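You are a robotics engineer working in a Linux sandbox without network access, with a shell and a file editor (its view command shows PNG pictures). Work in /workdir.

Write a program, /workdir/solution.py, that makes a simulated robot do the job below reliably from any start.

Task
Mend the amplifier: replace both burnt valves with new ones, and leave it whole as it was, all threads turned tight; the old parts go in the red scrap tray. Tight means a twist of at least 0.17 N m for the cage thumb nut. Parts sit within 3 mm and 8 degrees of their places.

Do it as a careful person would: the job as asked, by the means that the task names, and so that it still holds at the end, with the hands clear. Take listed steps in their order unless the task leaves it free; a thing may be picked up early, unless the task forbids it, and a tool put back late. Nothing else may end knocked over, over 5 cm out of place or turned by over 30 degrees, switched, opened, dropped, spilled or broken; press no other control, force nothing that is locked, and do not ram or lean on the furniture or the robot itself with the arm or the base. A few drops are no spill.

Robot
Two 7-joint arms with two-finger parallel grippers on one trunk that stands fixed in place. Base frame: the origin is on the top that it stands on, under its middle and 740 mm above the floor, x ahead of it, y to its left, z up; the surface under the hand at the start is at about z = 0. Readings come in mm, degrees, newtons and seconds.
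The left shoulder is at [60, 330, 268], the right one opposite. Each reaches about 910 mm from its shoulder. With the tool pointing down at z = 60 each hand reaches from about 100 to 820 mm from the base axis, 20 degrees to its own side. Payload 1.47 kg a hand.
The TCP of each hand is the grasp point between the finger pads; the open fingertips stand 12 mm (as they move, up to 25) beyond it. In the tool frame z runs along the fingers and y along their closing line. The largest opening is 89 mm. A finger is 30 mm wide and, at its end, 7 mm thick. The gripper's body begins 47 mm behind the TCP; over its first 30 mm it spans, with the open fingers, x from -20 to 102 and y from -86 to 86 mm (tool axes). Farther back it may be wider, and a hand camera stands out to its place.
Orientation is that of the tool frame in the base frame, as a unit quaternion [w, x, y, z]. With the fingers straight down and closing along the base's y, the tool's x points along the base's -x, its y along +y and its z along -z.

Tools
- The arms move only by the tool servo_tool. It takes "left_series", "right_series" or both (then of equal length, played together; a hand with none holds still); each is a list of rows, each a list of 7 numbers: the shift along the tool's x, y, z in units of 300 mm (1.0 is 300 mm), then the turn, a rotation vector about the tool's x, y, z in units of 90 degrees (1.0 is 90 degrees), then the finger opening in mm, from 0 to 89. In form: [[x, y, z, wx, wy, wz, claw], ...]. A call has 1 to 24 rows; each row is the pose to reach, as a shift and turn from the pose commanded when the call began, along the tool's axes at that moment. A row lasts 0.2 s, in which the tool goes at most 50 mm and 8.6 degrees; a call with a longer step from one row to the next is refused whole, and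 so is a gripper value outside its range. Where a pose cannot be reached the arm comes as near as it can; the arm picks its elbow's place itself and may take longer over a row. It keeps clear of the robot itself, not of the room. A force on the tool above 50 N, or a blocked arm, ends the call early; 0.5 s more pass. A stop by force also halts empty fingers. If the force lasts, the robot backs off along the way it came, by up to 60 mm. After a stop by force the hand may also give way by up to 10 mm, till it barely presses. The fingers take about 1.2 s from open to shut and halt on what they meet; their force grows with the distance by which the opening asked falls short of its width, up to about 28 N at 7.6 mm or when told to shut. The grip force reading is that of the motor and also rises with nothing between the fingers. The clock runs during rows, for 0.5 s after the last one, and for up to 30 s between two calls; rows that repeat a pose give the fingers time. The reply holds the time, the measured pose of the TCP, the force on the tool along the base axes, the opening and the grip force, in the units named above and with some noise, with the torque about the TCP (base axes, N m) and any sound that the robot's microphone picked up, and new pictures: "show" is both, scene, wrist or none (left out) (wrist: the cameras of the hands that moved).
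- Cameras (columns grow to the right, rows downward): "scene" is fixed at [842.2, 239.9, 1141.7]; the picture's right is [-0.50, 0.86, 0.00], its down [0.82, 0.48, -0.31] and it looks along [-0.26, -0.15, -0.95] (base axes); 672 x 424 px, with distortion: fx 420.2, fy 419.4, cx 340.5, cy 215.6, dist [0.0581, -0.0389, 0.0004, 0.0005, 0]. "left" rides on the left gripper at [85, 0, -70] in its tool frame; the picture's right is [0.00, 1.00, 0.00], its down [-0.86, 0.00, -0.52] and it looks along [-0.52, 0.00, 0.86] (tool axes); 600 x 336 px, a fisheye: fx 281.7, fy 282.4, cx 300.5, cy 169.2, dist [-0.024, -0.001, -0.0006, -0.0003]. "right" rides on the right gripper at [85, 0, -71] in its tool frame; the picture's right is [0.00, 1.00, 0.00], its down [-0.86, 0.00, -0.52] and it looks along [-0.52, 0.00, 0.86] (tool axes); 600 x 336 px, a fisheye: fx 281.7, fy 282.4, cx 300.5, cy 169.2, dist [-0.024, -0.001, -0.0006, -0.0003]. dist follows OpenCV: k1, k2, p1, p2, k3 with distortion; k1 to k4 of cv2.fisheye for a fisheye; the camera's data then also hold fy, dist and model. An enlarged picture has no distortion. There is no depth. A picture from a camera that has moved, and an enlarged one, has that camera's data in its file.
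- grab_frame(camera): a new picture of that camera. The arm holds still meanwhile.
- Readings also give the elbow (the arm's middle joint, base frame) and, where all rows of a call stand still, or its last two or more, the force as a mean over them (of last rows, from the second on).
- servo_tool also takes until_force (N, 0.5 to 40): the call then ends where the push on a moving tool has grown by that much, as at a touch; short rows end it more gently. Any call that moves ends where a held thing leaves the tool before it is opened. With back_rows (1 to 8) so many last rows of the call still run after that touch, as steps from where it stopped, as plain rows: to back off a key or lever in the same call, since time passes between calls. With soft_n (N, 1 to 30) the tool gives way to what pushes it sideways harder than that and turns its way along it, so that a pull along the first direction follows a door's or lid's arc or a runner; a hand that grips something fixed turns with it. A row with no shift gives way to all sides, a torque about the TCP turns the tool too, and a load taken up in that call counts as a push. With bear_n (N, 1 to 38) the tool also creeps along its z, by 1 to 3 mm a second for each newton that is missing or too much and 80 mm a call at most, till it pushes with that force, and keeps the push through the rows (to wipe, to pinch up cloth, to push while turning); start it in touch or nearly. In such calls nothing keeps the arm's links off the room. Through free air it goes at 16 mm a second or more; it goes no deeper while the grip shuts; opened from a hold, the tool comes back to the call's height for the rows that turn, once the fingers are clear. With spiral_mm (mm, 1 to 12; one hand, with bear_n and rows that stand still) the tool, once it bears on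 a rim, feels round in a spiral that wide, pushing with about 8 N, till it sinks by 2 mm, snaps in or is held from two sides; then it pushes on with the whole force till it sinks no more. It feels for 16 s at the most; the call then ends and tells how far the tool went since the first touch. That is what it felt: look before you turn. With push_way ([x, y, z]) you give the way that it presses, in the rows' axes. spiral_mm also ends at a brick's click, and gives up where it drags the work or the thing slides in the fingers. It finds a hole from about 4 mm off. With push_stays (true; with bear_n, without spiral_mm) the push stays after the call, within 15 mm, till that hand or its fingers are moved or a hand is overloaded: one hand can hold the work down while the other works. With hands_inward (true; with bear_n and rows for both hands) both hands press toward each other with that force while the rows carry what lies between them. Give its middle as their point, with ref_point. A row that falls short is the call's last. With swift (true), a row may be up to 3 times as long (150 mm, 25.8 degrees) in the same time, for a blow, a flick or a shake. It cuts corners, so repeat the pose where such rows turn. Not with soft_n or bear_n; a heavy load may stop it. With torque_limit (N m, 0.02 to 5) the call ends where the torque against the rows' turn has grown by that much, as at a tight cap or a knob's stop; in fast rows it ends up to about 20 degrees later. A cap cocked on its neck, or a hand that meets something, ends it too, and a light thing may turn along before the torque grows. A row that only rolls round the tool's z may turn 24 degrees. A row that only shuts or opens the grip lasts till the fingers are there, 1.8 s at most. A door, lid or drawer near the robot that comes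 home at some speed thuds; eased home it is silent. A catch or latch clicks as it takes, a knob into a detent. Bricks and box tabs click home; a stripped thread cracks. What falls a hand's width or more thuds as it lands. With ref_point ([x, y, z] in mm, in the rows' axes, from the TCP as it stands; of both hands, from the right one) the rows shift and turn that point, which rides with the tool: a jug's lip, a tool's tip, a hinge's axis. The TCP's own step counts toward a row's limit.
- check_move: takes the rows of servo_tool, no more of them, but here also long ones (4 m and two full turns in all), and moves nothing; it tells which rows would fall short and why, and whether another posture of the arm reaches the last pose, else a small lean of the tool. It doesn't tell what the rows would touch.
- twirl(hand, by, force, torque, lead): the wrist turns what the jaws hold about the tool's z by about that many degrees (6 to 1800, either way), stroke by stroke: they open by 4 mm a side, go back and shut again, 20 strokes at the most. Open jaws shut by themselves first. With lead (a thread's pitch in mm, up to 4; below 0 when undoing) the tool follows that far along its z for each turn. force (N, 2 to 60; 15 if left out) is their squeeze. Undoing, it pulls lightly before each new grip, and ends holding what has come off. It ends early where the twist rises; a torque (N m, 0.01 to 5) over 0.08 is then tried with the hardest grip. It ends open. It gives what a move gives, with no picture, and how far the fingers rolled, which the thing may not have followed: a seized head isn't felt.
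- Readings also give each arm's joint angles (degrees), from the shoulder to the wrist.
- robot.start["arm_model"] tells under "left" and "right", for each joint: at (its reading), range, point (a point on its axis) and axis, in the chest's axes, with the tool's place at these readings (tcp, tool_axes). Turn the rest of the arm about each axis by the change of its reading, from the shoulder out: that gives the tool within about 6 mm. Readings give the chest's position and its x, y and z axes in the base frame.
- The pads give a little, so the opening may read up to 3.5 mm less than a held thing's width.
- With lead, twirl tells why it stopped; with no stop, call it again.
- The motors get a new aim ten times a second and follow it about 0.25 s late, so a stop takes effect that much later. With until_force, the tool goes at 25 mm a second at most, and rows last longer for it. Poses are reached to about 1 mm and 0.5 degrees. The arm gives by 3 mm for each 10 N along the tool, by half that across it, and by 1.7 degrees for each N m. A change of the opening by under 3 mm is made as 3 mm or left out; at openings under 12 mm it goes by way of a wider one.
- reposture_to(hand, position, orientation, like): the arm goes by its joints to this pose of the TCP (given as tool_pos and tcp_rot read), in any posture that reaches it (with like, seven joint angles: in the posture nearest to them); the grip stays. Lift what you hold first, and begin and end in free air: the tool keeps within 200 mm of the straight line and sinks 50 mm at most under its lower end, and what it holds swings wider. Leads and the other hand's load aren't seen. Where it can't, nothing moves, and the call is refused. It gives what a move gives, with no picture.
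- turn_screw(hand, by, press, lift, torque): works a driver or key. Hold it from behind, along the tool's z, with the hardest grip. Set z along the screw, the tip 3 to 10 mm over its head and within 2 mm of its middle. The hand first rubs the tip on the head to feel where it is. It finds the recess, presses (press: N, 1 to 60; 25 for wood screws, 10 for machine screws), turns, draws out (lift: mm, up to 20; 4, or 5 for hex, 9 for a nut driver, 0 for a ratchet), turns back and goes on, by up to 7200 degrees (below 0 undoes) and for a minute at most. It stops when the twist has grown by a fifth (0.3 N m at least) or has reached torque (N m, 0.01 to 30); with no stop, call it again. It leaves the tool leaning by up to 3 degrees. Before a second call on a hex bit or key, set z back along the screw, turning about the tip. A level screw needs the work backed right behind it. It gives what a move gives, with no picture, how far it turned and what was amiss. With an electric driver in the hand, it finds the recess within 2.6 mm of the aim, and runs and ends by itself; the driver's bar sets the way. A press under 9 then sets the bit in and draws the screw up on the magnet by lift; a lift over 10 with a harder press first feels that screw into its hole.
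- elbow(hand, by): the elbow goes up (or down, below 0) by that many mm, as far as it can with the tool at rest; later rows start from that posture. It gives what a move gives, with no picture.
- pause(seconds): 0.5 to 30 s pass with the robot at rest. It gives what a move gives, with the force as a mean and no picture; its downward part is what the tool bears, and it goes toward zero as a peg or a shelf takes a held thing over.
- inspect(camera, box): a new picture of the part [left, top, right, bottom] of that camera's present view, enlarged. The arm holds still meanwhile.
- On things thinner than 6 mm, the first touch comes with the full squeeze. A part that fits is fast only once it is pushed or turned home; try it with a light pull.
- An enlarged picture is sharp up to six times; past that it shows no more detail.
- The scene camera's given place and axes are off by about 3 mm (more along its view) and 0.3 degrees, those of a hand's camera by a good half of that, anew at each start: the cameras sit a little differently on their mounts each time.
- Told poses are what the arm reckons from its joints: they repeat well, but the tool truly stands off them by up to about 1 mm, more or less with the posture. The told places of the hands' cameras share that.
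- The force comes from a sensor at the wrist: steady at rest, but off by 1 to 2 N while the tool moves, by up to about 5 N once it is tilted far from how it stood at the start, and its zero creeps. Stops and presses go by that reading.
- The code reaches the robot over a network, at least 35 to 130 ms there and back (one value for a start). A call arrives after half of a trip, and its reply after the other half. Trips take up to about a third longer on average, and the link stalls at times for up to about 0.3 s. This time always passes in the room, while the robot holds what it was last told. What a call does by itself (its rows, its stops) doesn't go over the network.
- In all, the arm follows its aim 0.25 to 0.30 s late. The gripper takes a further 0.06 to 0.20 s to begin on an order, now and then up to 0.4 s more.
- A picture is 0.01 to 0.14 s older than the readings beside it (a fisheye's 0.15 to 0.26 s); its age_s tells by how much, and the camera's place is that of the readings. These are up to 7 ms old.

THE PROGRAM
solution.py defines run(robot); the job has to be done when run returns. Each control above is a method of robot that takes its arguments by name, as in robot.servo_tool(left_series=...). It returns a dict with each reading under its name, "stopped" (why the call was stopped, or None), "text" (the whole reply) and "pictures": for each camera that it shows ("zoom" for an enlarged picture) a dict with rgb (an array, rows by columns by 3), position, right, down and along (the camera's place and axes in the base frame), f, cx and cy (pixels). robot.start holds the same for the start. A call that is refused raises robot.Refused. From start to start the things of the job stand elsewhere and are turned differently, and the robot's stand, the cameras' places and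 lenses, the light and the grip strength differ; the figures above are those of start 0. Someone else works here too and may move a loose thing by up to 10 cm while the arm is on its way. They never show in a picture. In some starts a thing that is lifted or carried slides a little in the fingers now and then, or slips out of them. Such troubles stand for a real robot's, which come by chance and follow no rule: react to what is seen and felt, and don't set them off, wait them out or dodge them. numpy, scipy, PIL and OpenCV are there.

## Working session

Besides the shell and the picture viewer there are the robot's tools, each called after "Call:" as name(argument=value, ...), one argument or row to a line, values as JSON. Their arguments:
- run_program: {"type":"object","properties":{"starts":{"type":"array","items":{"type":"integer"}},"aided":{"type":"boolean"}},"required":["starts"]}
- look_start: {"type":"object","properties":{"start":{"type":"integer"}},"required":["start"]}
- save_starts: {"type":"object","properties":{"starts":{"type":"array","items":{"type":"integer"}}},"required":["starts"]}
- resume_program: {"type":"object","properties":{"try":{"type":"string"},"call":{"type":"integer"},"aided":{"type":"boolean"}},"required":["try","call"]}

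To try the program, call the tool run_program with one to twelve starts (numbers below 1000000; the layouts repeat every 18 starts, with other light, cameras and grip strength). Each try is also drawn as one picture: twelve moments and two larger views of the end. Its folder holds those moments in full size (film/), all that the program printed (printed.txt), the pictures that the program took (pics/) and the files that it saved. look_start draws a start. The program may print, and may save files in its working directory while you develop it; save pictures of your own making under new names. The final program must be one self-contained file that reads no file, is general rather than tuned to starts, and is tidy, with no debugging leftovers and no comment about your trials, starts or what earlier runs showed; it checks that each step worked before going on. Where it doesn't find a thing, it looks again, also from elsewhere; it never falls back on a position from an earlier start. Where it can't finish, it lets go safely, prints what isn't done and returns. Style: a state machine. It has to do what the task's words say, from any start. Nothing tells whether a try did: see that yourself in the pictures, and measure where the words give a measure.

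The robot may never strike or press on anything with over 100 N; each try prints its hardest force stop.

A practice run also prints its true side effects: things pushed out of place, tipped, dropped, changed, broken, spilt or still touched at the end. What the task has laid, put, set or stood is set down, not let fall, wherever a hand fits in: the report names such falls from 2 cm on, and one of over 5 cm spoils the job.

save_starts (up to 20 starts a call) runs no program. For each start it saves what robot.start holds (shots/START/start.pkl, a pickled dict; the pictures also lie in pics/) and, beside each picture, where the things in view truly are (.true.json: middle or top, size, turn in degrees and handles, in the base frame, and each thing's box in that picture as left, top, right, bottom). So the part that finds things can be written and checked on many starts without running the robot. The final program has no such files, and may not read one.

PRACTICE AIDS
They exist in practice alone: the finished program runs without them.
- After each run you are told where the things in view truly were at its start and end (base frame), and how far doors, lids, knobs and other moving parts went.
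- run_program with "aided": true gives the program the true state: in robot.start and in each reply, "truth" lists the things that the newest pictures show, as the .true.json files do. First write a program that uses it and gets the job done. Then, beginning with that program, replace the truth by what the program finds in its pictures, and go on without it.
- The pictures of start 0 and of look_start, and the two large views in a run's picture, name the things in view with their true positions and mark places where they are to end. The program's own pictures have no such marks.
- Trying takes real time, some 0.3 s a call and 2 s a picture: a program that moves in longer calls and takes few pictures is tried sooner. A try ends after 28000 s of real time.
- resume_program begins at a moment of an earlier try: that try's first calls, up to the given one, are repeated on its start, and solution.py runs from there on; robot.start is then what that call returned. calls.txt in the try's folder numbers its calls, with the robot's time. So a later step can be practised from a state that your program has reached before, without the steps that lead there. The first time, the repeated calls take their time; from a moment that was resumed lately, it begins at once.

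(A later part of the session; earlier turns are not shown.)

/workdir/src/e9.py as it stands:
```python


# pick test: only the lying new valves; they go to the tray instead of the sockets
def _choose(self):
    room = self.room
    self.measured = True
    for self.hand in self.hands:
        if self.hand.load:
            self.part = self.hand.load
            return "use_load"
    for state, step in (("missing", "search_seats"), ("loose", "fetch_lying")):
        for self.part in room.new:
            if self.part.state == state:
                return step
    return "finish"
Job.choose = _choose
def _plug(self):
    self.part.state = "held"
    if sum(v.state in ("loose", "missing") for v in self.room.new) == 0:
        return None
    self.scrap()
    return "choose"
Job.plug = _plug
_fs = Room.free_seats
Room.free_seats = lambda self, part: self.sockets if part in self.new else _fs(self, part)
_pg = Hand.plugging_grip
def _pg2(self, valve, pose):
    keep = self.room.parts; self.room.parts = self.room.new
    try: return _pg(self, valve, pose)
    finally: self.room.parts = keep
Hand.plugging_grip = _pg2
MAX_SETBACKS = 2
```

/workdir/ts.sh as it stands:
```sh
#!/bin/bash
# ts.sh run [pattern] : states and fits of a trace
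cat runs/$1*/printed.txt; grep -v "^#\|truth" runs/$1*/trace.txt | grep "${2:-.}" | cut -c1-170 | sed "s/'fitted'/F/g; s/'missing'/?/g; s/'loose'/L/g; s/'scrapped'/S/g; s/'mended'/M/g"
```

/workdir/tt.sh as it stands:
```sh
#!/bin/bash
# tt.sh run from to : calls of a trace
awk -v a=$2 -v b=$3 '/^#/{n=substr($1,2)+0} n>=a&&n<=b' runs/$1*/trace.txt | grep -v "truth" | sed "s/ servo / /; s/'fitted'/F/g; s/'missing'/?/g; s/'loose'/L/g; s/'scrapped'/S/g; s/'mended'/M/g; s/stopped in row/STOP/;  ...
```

```bash
cd /workdir && cat m_a.txt && ./ts.sh 015_start71 | cut -c1-260
```

```text
The amplifier is mended.
9 OK sim 508s calls 225 cpu 19s fetch_part[362, -186] fetch_part[446, 354] fetch_part[506, 402] report []
The amplifier is mended.
2 OK sim 513s calls 232 cpu 22s roll_away fetch_part[422, 30] fetch_part[386, 186] fetch_part[422, 294] report []
The amplifier is mended.
3 OK sim 497s calls 223 cpu 20s fetch_part[614, 174] fetch_part[386, -54] fetch_part[458, 306] report []
The amplifier is mended.
6 OK sim 486s calls 216 cpu 20s fetch_part[434, 6] fetch_part[422, 162] fetch_part[434, 270] report []
The amplifier is mended.
7 OK sim 521s calls 240 cpu 22s roll_away fetch_part[410, -42] fetch_part[638, 198] fetch_part[578, 246] report []
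The amplifier is mended.
8 OK sim 499s calls 222 cpu 21s fetch_part[326, 330] fetch_part[602, 186] fetch_part[602, 90] report []
The amplifier is mended.
10 OK sim 529s calls 241 cpu 23s roll_away fetch_part[326, -162] fetch_part[386, 162] fetch_part[398, 234] report []
The amplifier is mended.
11 OK sim 489s calls 215 cpu 20s fetch_part[638, 198] fetch_part[422, 330] fetch_part[614, 54] report []
The amplifier is mended.
15 OK sim 502s calls 226 cpu 21s fetch_part[482, 90] fetch_part[518, 222] fetch_part[434, -30] report []
The amplifier is mended.
18 OK sim 520s calls 231 cpu 21s fetch_part[686, 234] fetch_part[410, 390] fetch_part[506, 426] report []
The amplifier is mended.
19 OK sim 529s calls 240 cpu 21s roll_away fetch_part[506, 258] fetch_part[434, 114] fetch_part[458, 330] report []
The amplifier is mended.
20 OK sim 517s calls 232 cpu 21s roll_away fetch_part[422, 30] fetch_part[386, 186] fetch_part[422, 294] report []
The amplifier is mended.
21 OK sim 496s calls 224 cpu 20s fetch_part[626, 162] fetch_part[374, -30] fetch_part[362, -114] report []
The amplifier is mended.
22 OK sim 515s calls 231 cpu 21s roll_away fetch_part[302, 246] fetch_part[650, 222] fetch_part[458, 294] report []
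The amplifier is mended.
23 OK sim 514s calls 232 cpu 21s roll_away fetch_part[422, 138] fetch_part[434, 282] fetch_part[422, 354] report []
The amplifier is mended.
24 OK sim 486s calls 216 cpu 19s fetch_part[434, 6] fetch_part[422, 162] fetch_part[434, 270] report []
The amplifier is mended.
25 OK sim 527s calls 242 cpu 19s roll_away fetch_part[614, 222] fetch_part[422, 6] fetch_part[386, -54] report []
The amplifier is mended.
26 OK sim 499s calls 222 cpu 20s fetch_part[314, 330] fetch_part[614, 102] fetch_part[614, 174] report []
The amplifier is mended.
27 OK sim 501s calls 222 cpu 21s fetch_part[374, -126] fetch_part[446, 354] fetch_part[506, 402] report []
park: the left hand finds no way to [ 314. -210.  115.]
28 FAIL sim 161s calls 61 cpu 16s  park []
The amplifier is mended.
29 OK sim 485s calls 215 cpu 18s fetch_part[350, 330] fetch_part[614, 138] fetch_part[614, 210] report []
The amplifier is mended.
30 OK sim 547s calls 249 cpu 19s roll_away roll_away fetch_part[338, -186] fetch_part[446, 390] fetch_part[662, 342] report []
The amplifier is mended.
31 OK sim 536s calls 245 cpu 22s set_aside fetch_part[410, 42] fetch_part[422, 198] fetch_part[446, 282] report []
The amplifier is mended.
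32 OK sim 531s calls 241 cpu 18s roll_away fetch_part[470, 66] fetch_part[434, -90] fetch_part[470, 210] report []
The amplifier is mended.
33 OK sim 502s calls 225 cpu 19s fetch_part[482, 90] fetch_part[518, 222] fetch_part[434, -30] report []
fetch_lying: the new valve lies where no hand can take it
34 FAIL sim 287s calls 130 cpu 23s roll_away fetch_lying []
The amplifier is mended.
35 OK sim 568s calls 260 cpu 21s roll_away roll_away roll_away fetch_part[494, 150] fetch_part[458, 306] fetch_part[506, 366] report []
pick_up: the new valve has slipped out of the right hand
pick_up: the right fingers met something 11 mm short of the new valve
== survey (call 0) real 0s [F, F, F, F, F, ?, ?]
     fit furnish <lambda> sup 0.75 seen 1.00 moved [-1.9, -0.0, 0.0] 0.4deg -> [650.1,162.0,0.0] yaw 91.6 z[0.0,-0.0,1.0]
     fit furnish <lambda> sup 0.69 seen 1.00 moved [1.6, 4.2, -0.0] 0.6deg -> [653.6,166.2,-0.0] yaw 91.4 z[0.0,-0.0,1.0]
     fit furnish <lambda> sup 0.86 seen 1.00 moved [-0.4, 6.3, -0.0] 0.9deg -> [651.6,168.3,-0.0] yaw 91.1 z[0.0,-0.0,1.0]
     fit furnish <lambda> sup 0.89 seen 1.00 moved [-2.2, 0.6, -0.0] 0.5deg -> [649.8,162.6,-0.0] yaw 91.5 z[0.0,0.0,1.0]
     fit furnish tray_outline sup 0.84 seen 1.00 moved [-5.3, -10.4, -0.0] 1.1deg -> [670.7,457.6,-0.0] yaw 97.1 z[-0.0,-0.0,1.0]
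     fit furnish tray_outline sup 0.98 seen 0.80 moved [3.3, -5.2, 0.0] 1.7deg -> [679.3,462.8,0.0] yaw 97.7 z[0.0,-0.0,1.0]
     fit furnish tray_outline sup 0.94 seen 1.00 moved [0.9, 1.6, 0.0] 1.4deg -> [676.9,469.6,0.0] yaw 97.4 z[-0.0,-0.0,1.0]
     fit furnish tray_outline sup 0.91 seen 0.96 moved [-1.7, -9.3, -0.0] 1.7deg -> [674.3,458.7,-0.0] yaw 97.7 z[0.0,0.0,1.0]
     fit furnish block_outline sup 1.00 seen 1.00 moved [0.8, 3.4, 0.0] 2.2deg -> [628.8,-128.6,0.0] yaw 90.2 z[0.0,-0.0,1.0]
     fit furnish block_outline sup 0.81 seen 1.00 moved [2.1, 3.8, 0.0] 2.3deg -> [630.1,-128.2,0.0] yaw 90.3 z[-0.0,-0.0,1.0]
     fit furnish block_outline sup 0.64 seen 1.00 moved [-1.4, 4.6, -0.0] 3.6deg -> [626.6,-127.4,-0.0] yaw 91.6 z[0.0,-0.0,1.0]
     fit furnish block_outline sup 1.00 seen 1.00 moved [0.5, 0.2, 0.0] 1.5deg -> [628.5,-131.8,0.0] yaw 89.5 z[0.0,-0.0,1.0]
== search_seats (call 9) real 20s [F, F, F, F, F, ?, ?]
== search_block (call 9) real 20s [F, F, F, F, F, ?, ?]
     fit search_block block_outline sup 1.00 seen 1.00 moved [-0.6, -0.1, 0.0] 0.3deg -> [628.2,-128.7,0.0] yaw 89.9 z[0.0,0.0,1.0]
     fit mount_error block_outline sup 1.00 seen 1.00 moved [1.5, 0.9, 0.0] 0.2deg -> [629.7,-127.8,0.0] yaw 90.0 z[0.0,0.0,1.0]
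     fit mount_error block_outline sup 0.82 seen 1.00 moved [0.2, -0.3, 0.0] 0.1deg -> [628.4,-129.0,0.0] yaw 89.9 z[0.0,-0.0,1.0]
     fit mount_error block_outline sup 0.85 seen 1.00 moved [1.2, -0.4, 0.0] 0.1deg -> [629.4,-129.1,0.0] yaw 90.0 z[0.0,0.0,1.0]
      mount_error [ 0.82  0.61 -0.72]
     fit search_block block_outline sup 0.94 seen 1.00 moved [1.1, 0.2, -0.0] 0.2deg -> [629.3,-128.5,-0.0] yaw 90.0 z[0.0,0.0,1.0]
     fit search_block valve_outline sup 0.09 seen 1.00 moved [-0.2, 0.7, 0.0] 2.0deg -> [629.1,-90.8,54.0] yaw 90.0 z[-0.004,0.034,0.999]
     fit search_block valve_outline sup 0.09 seen 1.00 moved [-0.2, -0.2, -0.0] 0.5deg -> [629.1,-165.7,54.0] yaw 90.0 z[-0.007,0.005,1.0]
      likely valve [[577, -113, 0], [689, -65, 0], [641, 31, 110], [665, -41, 0], [701, 95, 50], [521, -373, 0], [561, -389, 0], [737, 99, 0]]
      fit_loose_valve 0.95 [577.8,-135.0,13.1] yaw -87.8 z[0.048,-0.997,-0.058]
      looks_burnt False
      fit_loose_valve 0.76 [689.2,-84.9,13.3] yaw -87.9 z[0.045,-0.997,-0.06]
      looks_burnt False
== fetch_lying (call 26) real 68s [F, F, F, F, F, L, L]
== roll_away (call 26) real 69s [F, F, F, F, F, L, L]
     fit sight valve_outline sup 0.62 seen 0.68 moved [0.3, -1.1, -0.0] 0.1deg -> [578.1,-136.1,15.3] yaw -87.2 z[0.047,-0.998,-0.035]
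== find_again (call 36) real 92s [F, F, F, F, F, L, L]
      fit_loose_valve 0.91 [561.9,-135.6,14.4] yaw -87.8 z[0.046,-0.997,-0.056]
      looks_burnt False
== fetch_lying (call 40) real 102s [F, F, F, F, F, L, L]
== pick_up (call 40) real 102s [F, F, F, F, F, L, L]
     fit sight valve_outline sup 0.64 seen 1.00 moved [0.9, 0.9, 0.0] 0.2deg -> [562.8,-134.7,15.3] yaw -87.4 z[0.042,-0.998,-0.035]
!! SETBACK pick_up
== recover (call 50) real 124s [F, F, F, F, F, ?, L]
== survey (call 52) real 126s [F, F, F, F, F, ?, L]
     fit furnish <lambda> sup 0.70 seen 1.00 moved [-1.3, -0.7, -0.0] 0.7deg -> [650.7,161.3,-0.0] yaw 91.3 z[-0.0,-0.0,1.0]
     fit furnish <lambda> sup 0.68 seen 1.00 moved [1.0, 4.2, -0.0] 0.9deg -> [653.0,166.2,-0.0] yaw 91.1 z[0.0,0.0,1.0]
     fit furnish <lambda> sup 0.86 seen 1.00 moved [0.2, 6.8, -0.0] 0.8deg -> [652.2,168.8,-0.0] yaw 91.2 z[0.0,-0.0,1.0]
     fit furnish <lambda> sup 0.89 seen 1.00 moved [-2.1, 0.5, -0.0] 0.4deg -> [649.9,162.5,-0.0] yaw 91.6 z[0.0,-0.0,1.0]
     fit furnish tray_outline sup 0.83 seen 1.00 moved [-4.5, -3.0, -0.0] 1.0deg -> [671.5,459.0,-0.0] yaw 97.0 z[-0.0,-0.0,1.0]
     fit furnish tray_outline sup 0.96 seen 0.79 moved [2.9, 0.8, 0.0] 1.7deg -> [678.9,462.8,0.0] yaw 97.7 z[0.0,0.0,1.0]
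     fit furnish tray_outline sup 0.94 seen 1.00 moved [1.3, 7.9, -0.0] 1.4deg -> [677.3,469.9,-0.0] yaw 97.4 z[0.0,-0.0,1.0]
     fit furnish tray_outline sup 0.91 seen 0.96 moved [-1.6, -3.3, -0.0] 1.8deg -> [674.4,458.7,-0.0] yaw 97.8 z[0.0,-0.0,1.0]
     fit furnish block_outline sup 1.00 seen 1.00 moved [0.7, 1.6, 0.0] 1.8deg -> [628.7,-130.4,0.0] yaw 90.2 z[0.0,-0.0,1.0]
     fit furnish block_outline sup 0.82 seen 1.00 moved [1.6, 4.5, 0.0] 1.5deg -> [629.6,-127.5,0.0] yaw 90.5 z[0.0,0.0,1.0]
     fit furnish block_outline sup 0.55 seen 1.00 moved [-1.2, 4.6, -0.0] 1.3deg -> [626.8,-127.4,-0.0] yaw 93.3 z[-0.0,0.0,1.0]
     fit furnish block_outline sup 0.99 seen 1.00 moved [0.7, 0.3, 0.0] 2.3deg -> [628.7,-131.7,0.0] yaw 89.7 z[0.0,-0.0,1.0]
== search_seats (call 60) real 144s [F, F, F, F, F, ?, L]
== search_block (call 60) real 144s [F, F, F, F, F, ?, L]
     fit search_block block_outline sup 1.00 seen 1.00 moved [-0.2, 3.2, -0.0] 0.3deg -> [628.5,-127.2,-0.0] yaw 89.9 z[0.0,-0.0,1.0]
     fit search_block block_outline sup 0.85 seen 1.00 moved [0.3, -0.7, -0.0] 0.0deg -> [628.9,-127.9,-0.0] yaw 89.9 z[0.0,0.0,1.0]
     fit search_block valve_outline sup 0.21 seen 1.00 moved [4.6, -0.1, -0.0] 2.9deg -> [633.5,-91.1,54.0] yaw 89.8 z[-0.051,-0.005,0.999]
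     fit search_block valve_outline sup 0.06 seen 1.00 moved [1.5, 1.5, 0.0] 0.9deg -> [630.3,-163.5,54.0] yaw 89.9 z[-0.015,0.002,1.0]
      likely valve [[577, -108, 0], [677, -64, 0], [633, 44, 110], [645, 16, 110], [657, -40, 0], [529, -380, 0], [713, 100, 50], [561, -388, 0]]
      fit_loose_valve 1.00 [576.9,-130.0,13.2] yaw -88.2 z[0.014,-0.998,-0.054]
      looks_burnt False
== fetch_lying (call 71) real 171s [F, F, F, F, F, L, L]
== roll_away (call 71) real 171s [F, F, F, F, F, L, L]
     fit sight valve_outline sup 0.68 seen 0.69 moved [0.5, -1.1, -0.0] 0.2deg -> [577.5,-131.1,15.3] yaw -89.2 z[0.018,-0.999,-0.035]
== find_again (call 79) real 191s [F, F, F, F, F, L, L]
      fit_loose_valve 1.03 [561.7,-129.9,14.5] yaw -88.0 z[0.017,-0.998,-0.066]
      looks_burnt False
== fetch_lying (call 83) real 200s [F, F, F, F, F, L, L]
== pick_up (call 83) real 200s [F, F, F, F, F, L, L]
     fit sight valve_outline sup 0.69 seen 1.00 moved [0.4, 0.4, 0.0] 0.0deg -> [562.1,-129.5,15.3] yaw -89.0 z[0.017,-0.999,-0.035]
== hand_over (call 93) real 229s [F, F, F, F, F, 'held', L]
     fit see_load valve_outline sup 0.56 seen 0.89 moved [-0.1, -2.0, 1.0] 0.8deg -> [499.7,-131.3,269.8] yaw -88.2 z[0.128,0.764,0.633]
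     fit circle valve_outline sup 0.43 seen 0.91 moved [2.8, 2.1, 1.9] 2.0deg -> [502.5,-129.3,271.8] yaw -87.8 z[0.112,0.785,0.609]
      stripe_turned [502.5,-129.3,271.8] yaw -170.9 z[0.112,0.785,0.609] clarity 0.45
== plug (call 112) real 310s [F, F, F, F, F, 'held', L]
     fit see_load valve_outline sup 0.40 seen 0.90 moved [-0.7, -0.8, -1.3] 0.9deg -> [502.6,-129.6,270.3] yaw -171.3 z[0.117,0.792,0.599]
     fit see_load valve_outline sup 0.41 seen 0.90 moved [-0.7, -0.8, -1.1] 0.8deg -> [502.6,-129.5,270.5] yaw -171.3 z[0.117,0.792,0.599]
     fit see_load valve_outline sup 0.45 seen 0.99 moved [-2.1, -18.1, -21.6] 19.2deg -> [501.2,-146.8,250.0] yaw -163.6 z[0.036,0.55,0.834]
     fit see_tray tray_outline sup 0.98 seen 0.93 moved [-0.2, -5.1, 0.0] 0.1deg -> [677.1,464.8,0.0] yaw 97.5 z[0.0,0.0,1.0]
== fetch_lying (call 121) real 357s [F, F, F, F, F, S, L]
== roll_away (call 121) real 358s [F, F, F, F, F, S, L]
     fit sight valve_outline sup 0.66 seen 1.00 moved [0.7, -0.0, -0.0] 0.2deg -> [689.8,-85.0,15.3] yaw -87.4 z[0.048,-0.998,-0.035]
== find_again (call 132) real 400s [F, F, F, F, F, S, L]
      fit_loose_valve 0.78 [700.5,-84.1,13.8] yaw -81.8 z[0.052,-0.997,-0.061]
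      fit_loose_valve 0.79 [700.5,-84.1,13.7] yaw -87.8 z[0.051,-0.997,-0.062]
      looks_burnt False
== fetch_lying (call 136) real 414s [F, F, F, F, F, S, L]
== pick_up (call 136) real 415s [F, F, F, F, F, S, L]
     fit sight valve_outline sup 0.68 seen 1.00 moved [-1.3, -1.9, -0.1] 0.3deg -> [699.2,-86.0,15.2] yaw -87.1 z[0.056,-0.998,-0.035]
!! SETBACK pick_up
```

View /workdir/runs/015_start71/film.png

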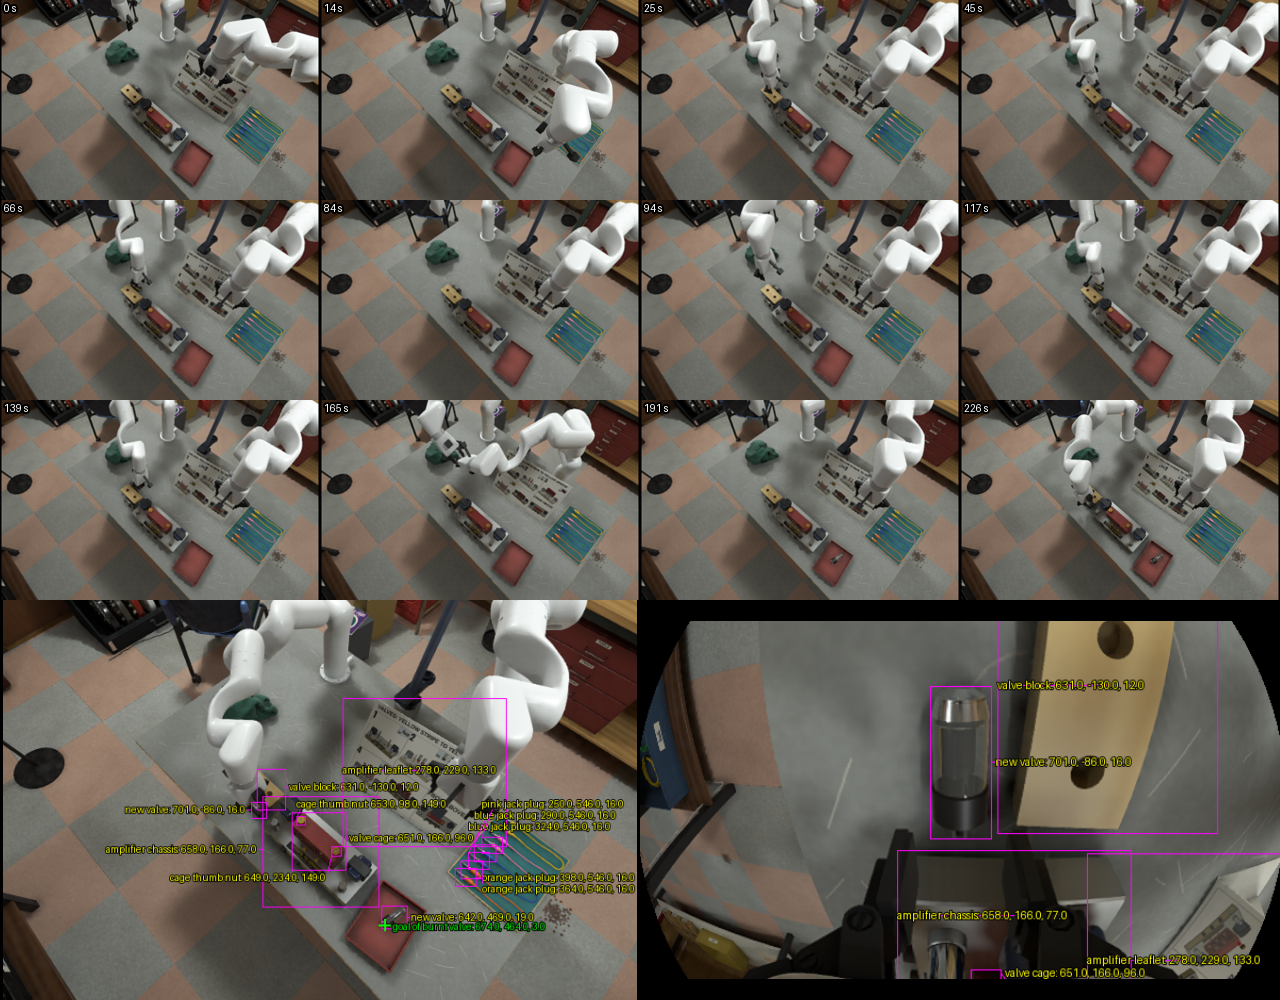

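```bash
cd /workdir; ./tt.sh 015_start71 27 52 330; echo; ./tt.sh 015_start71 84 93 250; echo;  ./tt.sh 015_start71 122 144 250
```

```text
#27 t=44.7 (5r) r[7] [588.8,-145.7,105.3] F[0.1,0.2,0.2] T[-0.03,0.01,0.0] op 49.9/0.2 j7 43.5
#28 t=44.7 (1r) inspe right
     fit sight valve_outline sup 0.62 seen 0.68 moved [0.3, -1.1, -0.0] 0.1deg -> [578.1,-136.1,15.3] yaw -87.2 z[0.047,-0.998,-0.035]
#29 t=46.6 (2r) r[1] [588.9,-145.7,105.4] F[0.1,0.1,0.2] T[-0.01,0.02,0.0] op 11.9/0.0 j7 43.6
#30 t=47.5 (1r) r[2] [588.4,-146.0,63.3] F[0.1,0.3,0.2] T[-0.04,0.02,-0.01] op 11.9/0.0 j7 45.7
#31 t=48.3 (1r) r[1] [589.9,-147.0,63.1] F[0.3,-0.1,0.0] T[0.01,0.04,-0.01] op 11.9/0.1 j7 45.5
#32 t=49.1 (1r) r[1] [588.4,-146.5,62.0] F[0.2,0.3,-0.1] T[-0.05,0.03,-0.01] op 11.9/0.0 j7 46.1
#33 t=50.4 (2r) r[3] [589.2,-146.5,55.1] F[0.2,0.3,0.8] T[-0.02,0.03,-0.01] op 11.9/0.2 j7 46.3 until_force=2 STOP 3 : FORCE
#34 t=53.6 (7r) r[13] [546.8,-148.7,55.2] F[-0.1,-0.3,2.8] T[-0.04,0.01,0.0] op 11.6/0.1 j7 49.5 bear_n=3
#35 t=55.0 (3r) r[4] [547.5,-148.6,62.5] F[0.1,0.6,-0.1] T[-0.09,0.02,-0.01] op 11.9/0.2 j7 49.1
#36 t=55.8 (1r) r[1] [547.5,-148.6,101.9] F[0.6,0.2,0.3] T[-0.03,0.06,0.0] op 11.9/0.0 j7 46.5
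== find_again (call 36) real 92s [F, F, F, F, F, L, L]
#37 t=57.8 (2r) r[7] [558.4,-139.1,168.1] F[0.3,0.3,0.0] T[-0.04,0.06,-0.01] op 88.7/0.1 j7 -39.0
#38 t=57.8 (1r) inspe right
#39 t=60.2 (3r) r[9] [542.2,-100.5,168.1] F[0.0,0.3,0.0] T[-0.05,0.0,0.0] op 88.7/0.1 j7 91.6
#40 t=60.2 (1r) inspe right
      fit_loose_valve 0.91 [561.9,-135.6,14.4] yaw -87.8 z[0.046,-0.997,-0.056]
      looks_burnt False
== fetch_lying (call 40) real 102s [F, F, F, F, F, L, L]
== pick_up (call 40) real 102s [F, F, F, F, F, L, L]
#41 t=66.2 (6r) r[10] [551.3,-119.8,90.4] F[0.1,0.5,0.1] T[-0.07,0.01,-0.01] op 49.9/0.1 j7 -29.5
#42 t=66.2 (1r) inspe right
     fit sight valve_outline sup 0.64 seen 1.00 moved [0.9, 0.9, 0.0] 0.2deg -> [562.8,-134.7,15.3] yaw -87.4 z[0.042,-0.998,-0.035]
#43 t=67.5 (1r) r[1] [551.4,-119.8,90.4] F[0.0,0.5,0.4] T[-0.08,0.01,-0.01] op 38.0/0.0 j7 -29.4
#44 t=68.2 (1r) r[1] [552.0,-119.1,90.3] F[0.3,0.5,0.4] T[-0.07,0.05,-0.01] op 38.0/0.1 j7 -28.9
#45 t=69.0 (1r) r[1] [551.5,-120.3,91.2] F[-0.2,0.9,0.2] T[-0.13,-0.02,-0.02] op 38.0/0.0 j7 -28.4
#46 t=69.8 (1r) r[1] [552.0,-120.2,92.4] F[-0.2,0.7,0.1] T[-0.11,-0.03,-0.02] op 38.0/0.0 j7 -29.4
#47 t=72.9 (4r) r[13] [559.1,-117.2,32.3] F[0.0,0.8,0.3] T[-0.12,0.0,-0.02] op 38.0/0.1 j7 -26.2 until_force=5
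#48 t=73.7 (1r) r[1] [560.1,-117.6,32.1] F[-0.1,1.0,0.0] T[-0.12,0.04,-0.01] op 38.0/0.2 j7 -25.7
#49 t=74.9 (2r) r[1] [560.1,-117.7,32.3] F[0.3,0.7,0.4] T[-0.12,0.03,-0.02] op 31.3/27.7 j7 -25.7
#50 t=76.3 (3r) r[5] [554.6,-118.4,72.1] F[-0.2,0.5,0.0] T[-0.08,-0.03,-0.01] op 18.0/0.1 j7 -27.5 STOP 5 : the held thing left the tool; the commanded pose is now the measured one
!! SETBACK pick_up
== recover (call 50) real 124s [F, F, F, F, F, ?, L]
#51 t=77.3 (1r) l[2] [419.8,380.3,360.1] F[0.0,-0.4,-0.1] T[0.05,0.0,0.0] op 88.7/0.1 j7 3.5
#52 t=78.7 (2r) r[2] [554.6,-118.6,71.9] F[-0.2,0.7,0.3] T[-0.1,-0.02,-0.02] op 26.1/0.0 j7 -27.6
== survey (call 52) real 126s [F, F, F, F, F, ?, L]

#84 t=128.7 (8r) r[8] [549.8,-110.2,90.7] F[0.0,0.4,0.4] T[-0.07,0.02,-0.01] op 49.9/0.1 j7 -26.1
#85 t=128.7 (1r) inspe right
     fit sight valve_outline sup 0.69 seen 1.00 moved [0.4, 0.4, 0.0] 0.0deg -> [562.1,-129.5,15.3] yaw -89.0 z[0.017,-0.999,-0.035]
#86 t=129.8 (1r) r[1] [549.9,-110.3,90.8] F[0.3,0.4,0.3] T[-0.07,0.05,-0.01] op 38.0/0.1 j7 -26.1
#87 t=130.6 (1r) r[1] [549.9,-110.3,90.7] F[0.3,0.3,0.2] T[-0.05,0.05,-0.01] op 38.0/0.1 j7 -26.1
#88 t=131.3 (1r) r[1] [551.9,-110.2,91.9] F[0.1,0.4,0.3] T[-0.05,0.01,-0.01] op 38.0/0.1 j7 -26.1
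#89 t=132.1 (1r) r[1] [550.7,-110.5,90.6] F[-0.2,0.7,0.2] T[-0.1,-0.02,-0.02] op 38.0/0.1 j7 -25.9
#90 t=135.3 (6r) r[13] [559.4,-108.2,31.1] F[0.0,0.6,0.2] T[-0.09,0.02,-0.01] op 38.0/0.0 j7 -22.7 until_force=5
#91 t=136.1 (2r) r[1] [559.5,-108.0,32.7] F[0.0,0.5,0.2] T[-0.08,0.0,-0.02] op 38.0/0.0 j7 -23.6
#92 t=137.2 (2r) r[1] [559.4,-107.9,32.9] F[-0.3,1.0,0.6] T[-0.09,-0.04,-0.02] op 31.3/27.8 j7 -23.8
#93 t=138.8 (4r) r[5] [553.1,-109.7,72.4] F[0.1,0.8,-0.2] T[-0.11,0.01,-0.02] op 31.3/27.4 j7 -25.6
== hand_over (call 93) real 229s [F, F, F, F, F, 'held', L]

#122 t=190.9 (9r) l[15] [420.1,380.9,359.2] F[-0.1,0.5,0.1] T[-0.07,-0.01,0.0] op 88.4/0.0 j7 -25.7
#123 t=194.5 (7r) r[15] [674.2,-95.3,103.5] F[0.6,0.1,0.2] T[-0.01,0.09,0.0] op 49.9/0.0 j7 48.8
#124 t=194.5 (1r) inspe right
     fit sight valve_outline sup 0.66 seen 1.00 moved [0.7, -0.0, -0.0] 0.2deg -> [689.8,-85.0,15.3] yaw -87.4 z[0.048,-0.998,-0.035]
#125 t=196.0 (2r) r[1] [674.2,-95.4,103.5] F[0.5,0.2,0.2] T[-0.03,0.08,-0.01] op 11.9/0.2 j7 48.8
#126 t=197.0 (2r) r[2] [674.2,-95.4,61.3] F[0.6,0.3,0.4] T[-0.05,0.1,-0.01] op 11.9/0.1 j7 50.1
#127 t=197.8 (2r) r[1] [675.8,-96.0,63.0] F[0.4,0.3,0.5] T[-0.05,0.07,-0.01] op 11.9/0.1 j7 50.4
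#128 t=198.5 (2r) r[1] [674.9,-97.7,62.6] F[0.3,0.4,0.0] T[-0.06,0.05,-0.01] op 11.9/0.1 j7 50.8
#129 t=199.9 (3r) r[3] [674.6,-95.4,52.9] F[0.0,0.2,0.5] T[-0.06,0.02,-0.02] op 11.9/0.1 j7 50.4 until_force=2 STOP 3 : FORCE
#130 t=203.1 (8r) r[13] [716.5,-93.6,56.6] F[0.3,0.2,3.8] T[-0.08,0.05,-0.03] op 11.6/0.1 j7 44.6 bear_n=3
#131 t=204.6 (4r) r[4] [716.0,-93.5,63.2] F[0.6,0.1,-0.1] T[-0.01,0.08,-0.01] op 11.9/0.1 j7 44.4
#132 t=205.7 (2r) r[1] [715.6,-93.5,103.7] F[0.4,0.1,-0.1] T[-0.01,0.05,-0.01] op 11.9/0.1 j7 43.6
== find_again (call 132) real 400s [F, F, F, F, F, S, L]
#133 t=207.9 (4r) r[8] [673.6,-100.4,160.0] F[0.1,0.6,0.1] T[-0.09,0.02,-0.03] op 88.7/0.0 j7 -37.8
#134 t=207.9 (1r) inspe right
#135 t=210.6 (4r) r[10] [658.3,-62.0,160.1] F[0.5,0.6,0.2] T[-0.09,0.07,-0.02] op 88.7/0.1 j7 100.0
#136 t=210.6 (1r) inspe right
      fit_loose_valve 0.78 [700.5,-84.1,13.8] yaw -81.8 z[0.052,-0.997,-0.061]
      fit_loose_valve 0.79 [700.5,-84.1,13.7] yaw -87.8 z[0.051,-0.997,-0.062]
      looks_burnt False
== fetch_lying (call 136) real 414s [F, F, F, F, F, S, L]
== pick_up (call 136) real 415s [F, F, F, F, F, S, L]
#137 t=218.1 (12r) r[8] [698.8,-68.4,87.6] F[0.6,0.1,-0.5] T[-0.01,0.1,0.0] op 49.9/0.0 j7 128.4
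#138 t=218.1 (1r) inspe right
     fit sight valve_outline sup 0.68 seen 1.00 moved [-1.3, -1.9, -0.1] 0.3deg -> [699.2,-86.0,15.2] yaw -87.1 z[0.056,-0.998,-0.035]
#139 t=219.4 (3r) r[1] [699.7,-69.0,87.7] F[0.6,0.3,-0.3] T[-0.04,0.1,0.0] op 38.0/0.1 j7 128.2
#140 t=220.2 (1r) r[1] [698.0,-70.6,87.3] F[0.3,-0.1,-0.1] T[0.02,0.05,0.0] op 38.0/0.1 j7 128.5
#141 t=220.9 (1r) r[1] [698.4,-70.8,89.0] F[0.5,-0.1,-0.1] T[0.02,0.07,0.0] op 38.0/0.0 j7 127.3
#142 t=221.7 (1r) r[1] [698.2,-70.9,88.8] F[0.3,-0.2,0.2] T[0.03,0.05,0.0] op 38.0/0.2 j7 127.9
#143 t=224.9 (6r) r[13] [697.9,-68.8,40.2] F[0.8,0.0,0.7] T[0.03,0.1,-0.01] op 38.0/0.1 j7 128.9 until_force=5 STOP 13 : FORCE
#144 t=225.9 (2r) r[2] [697.8,-70.2,90.5] F[1.0,0.1,0.0] T[-0.01,0.14,0.0] op 38.0/0.0 j7 128.1
!! SETBACK pick_up
```

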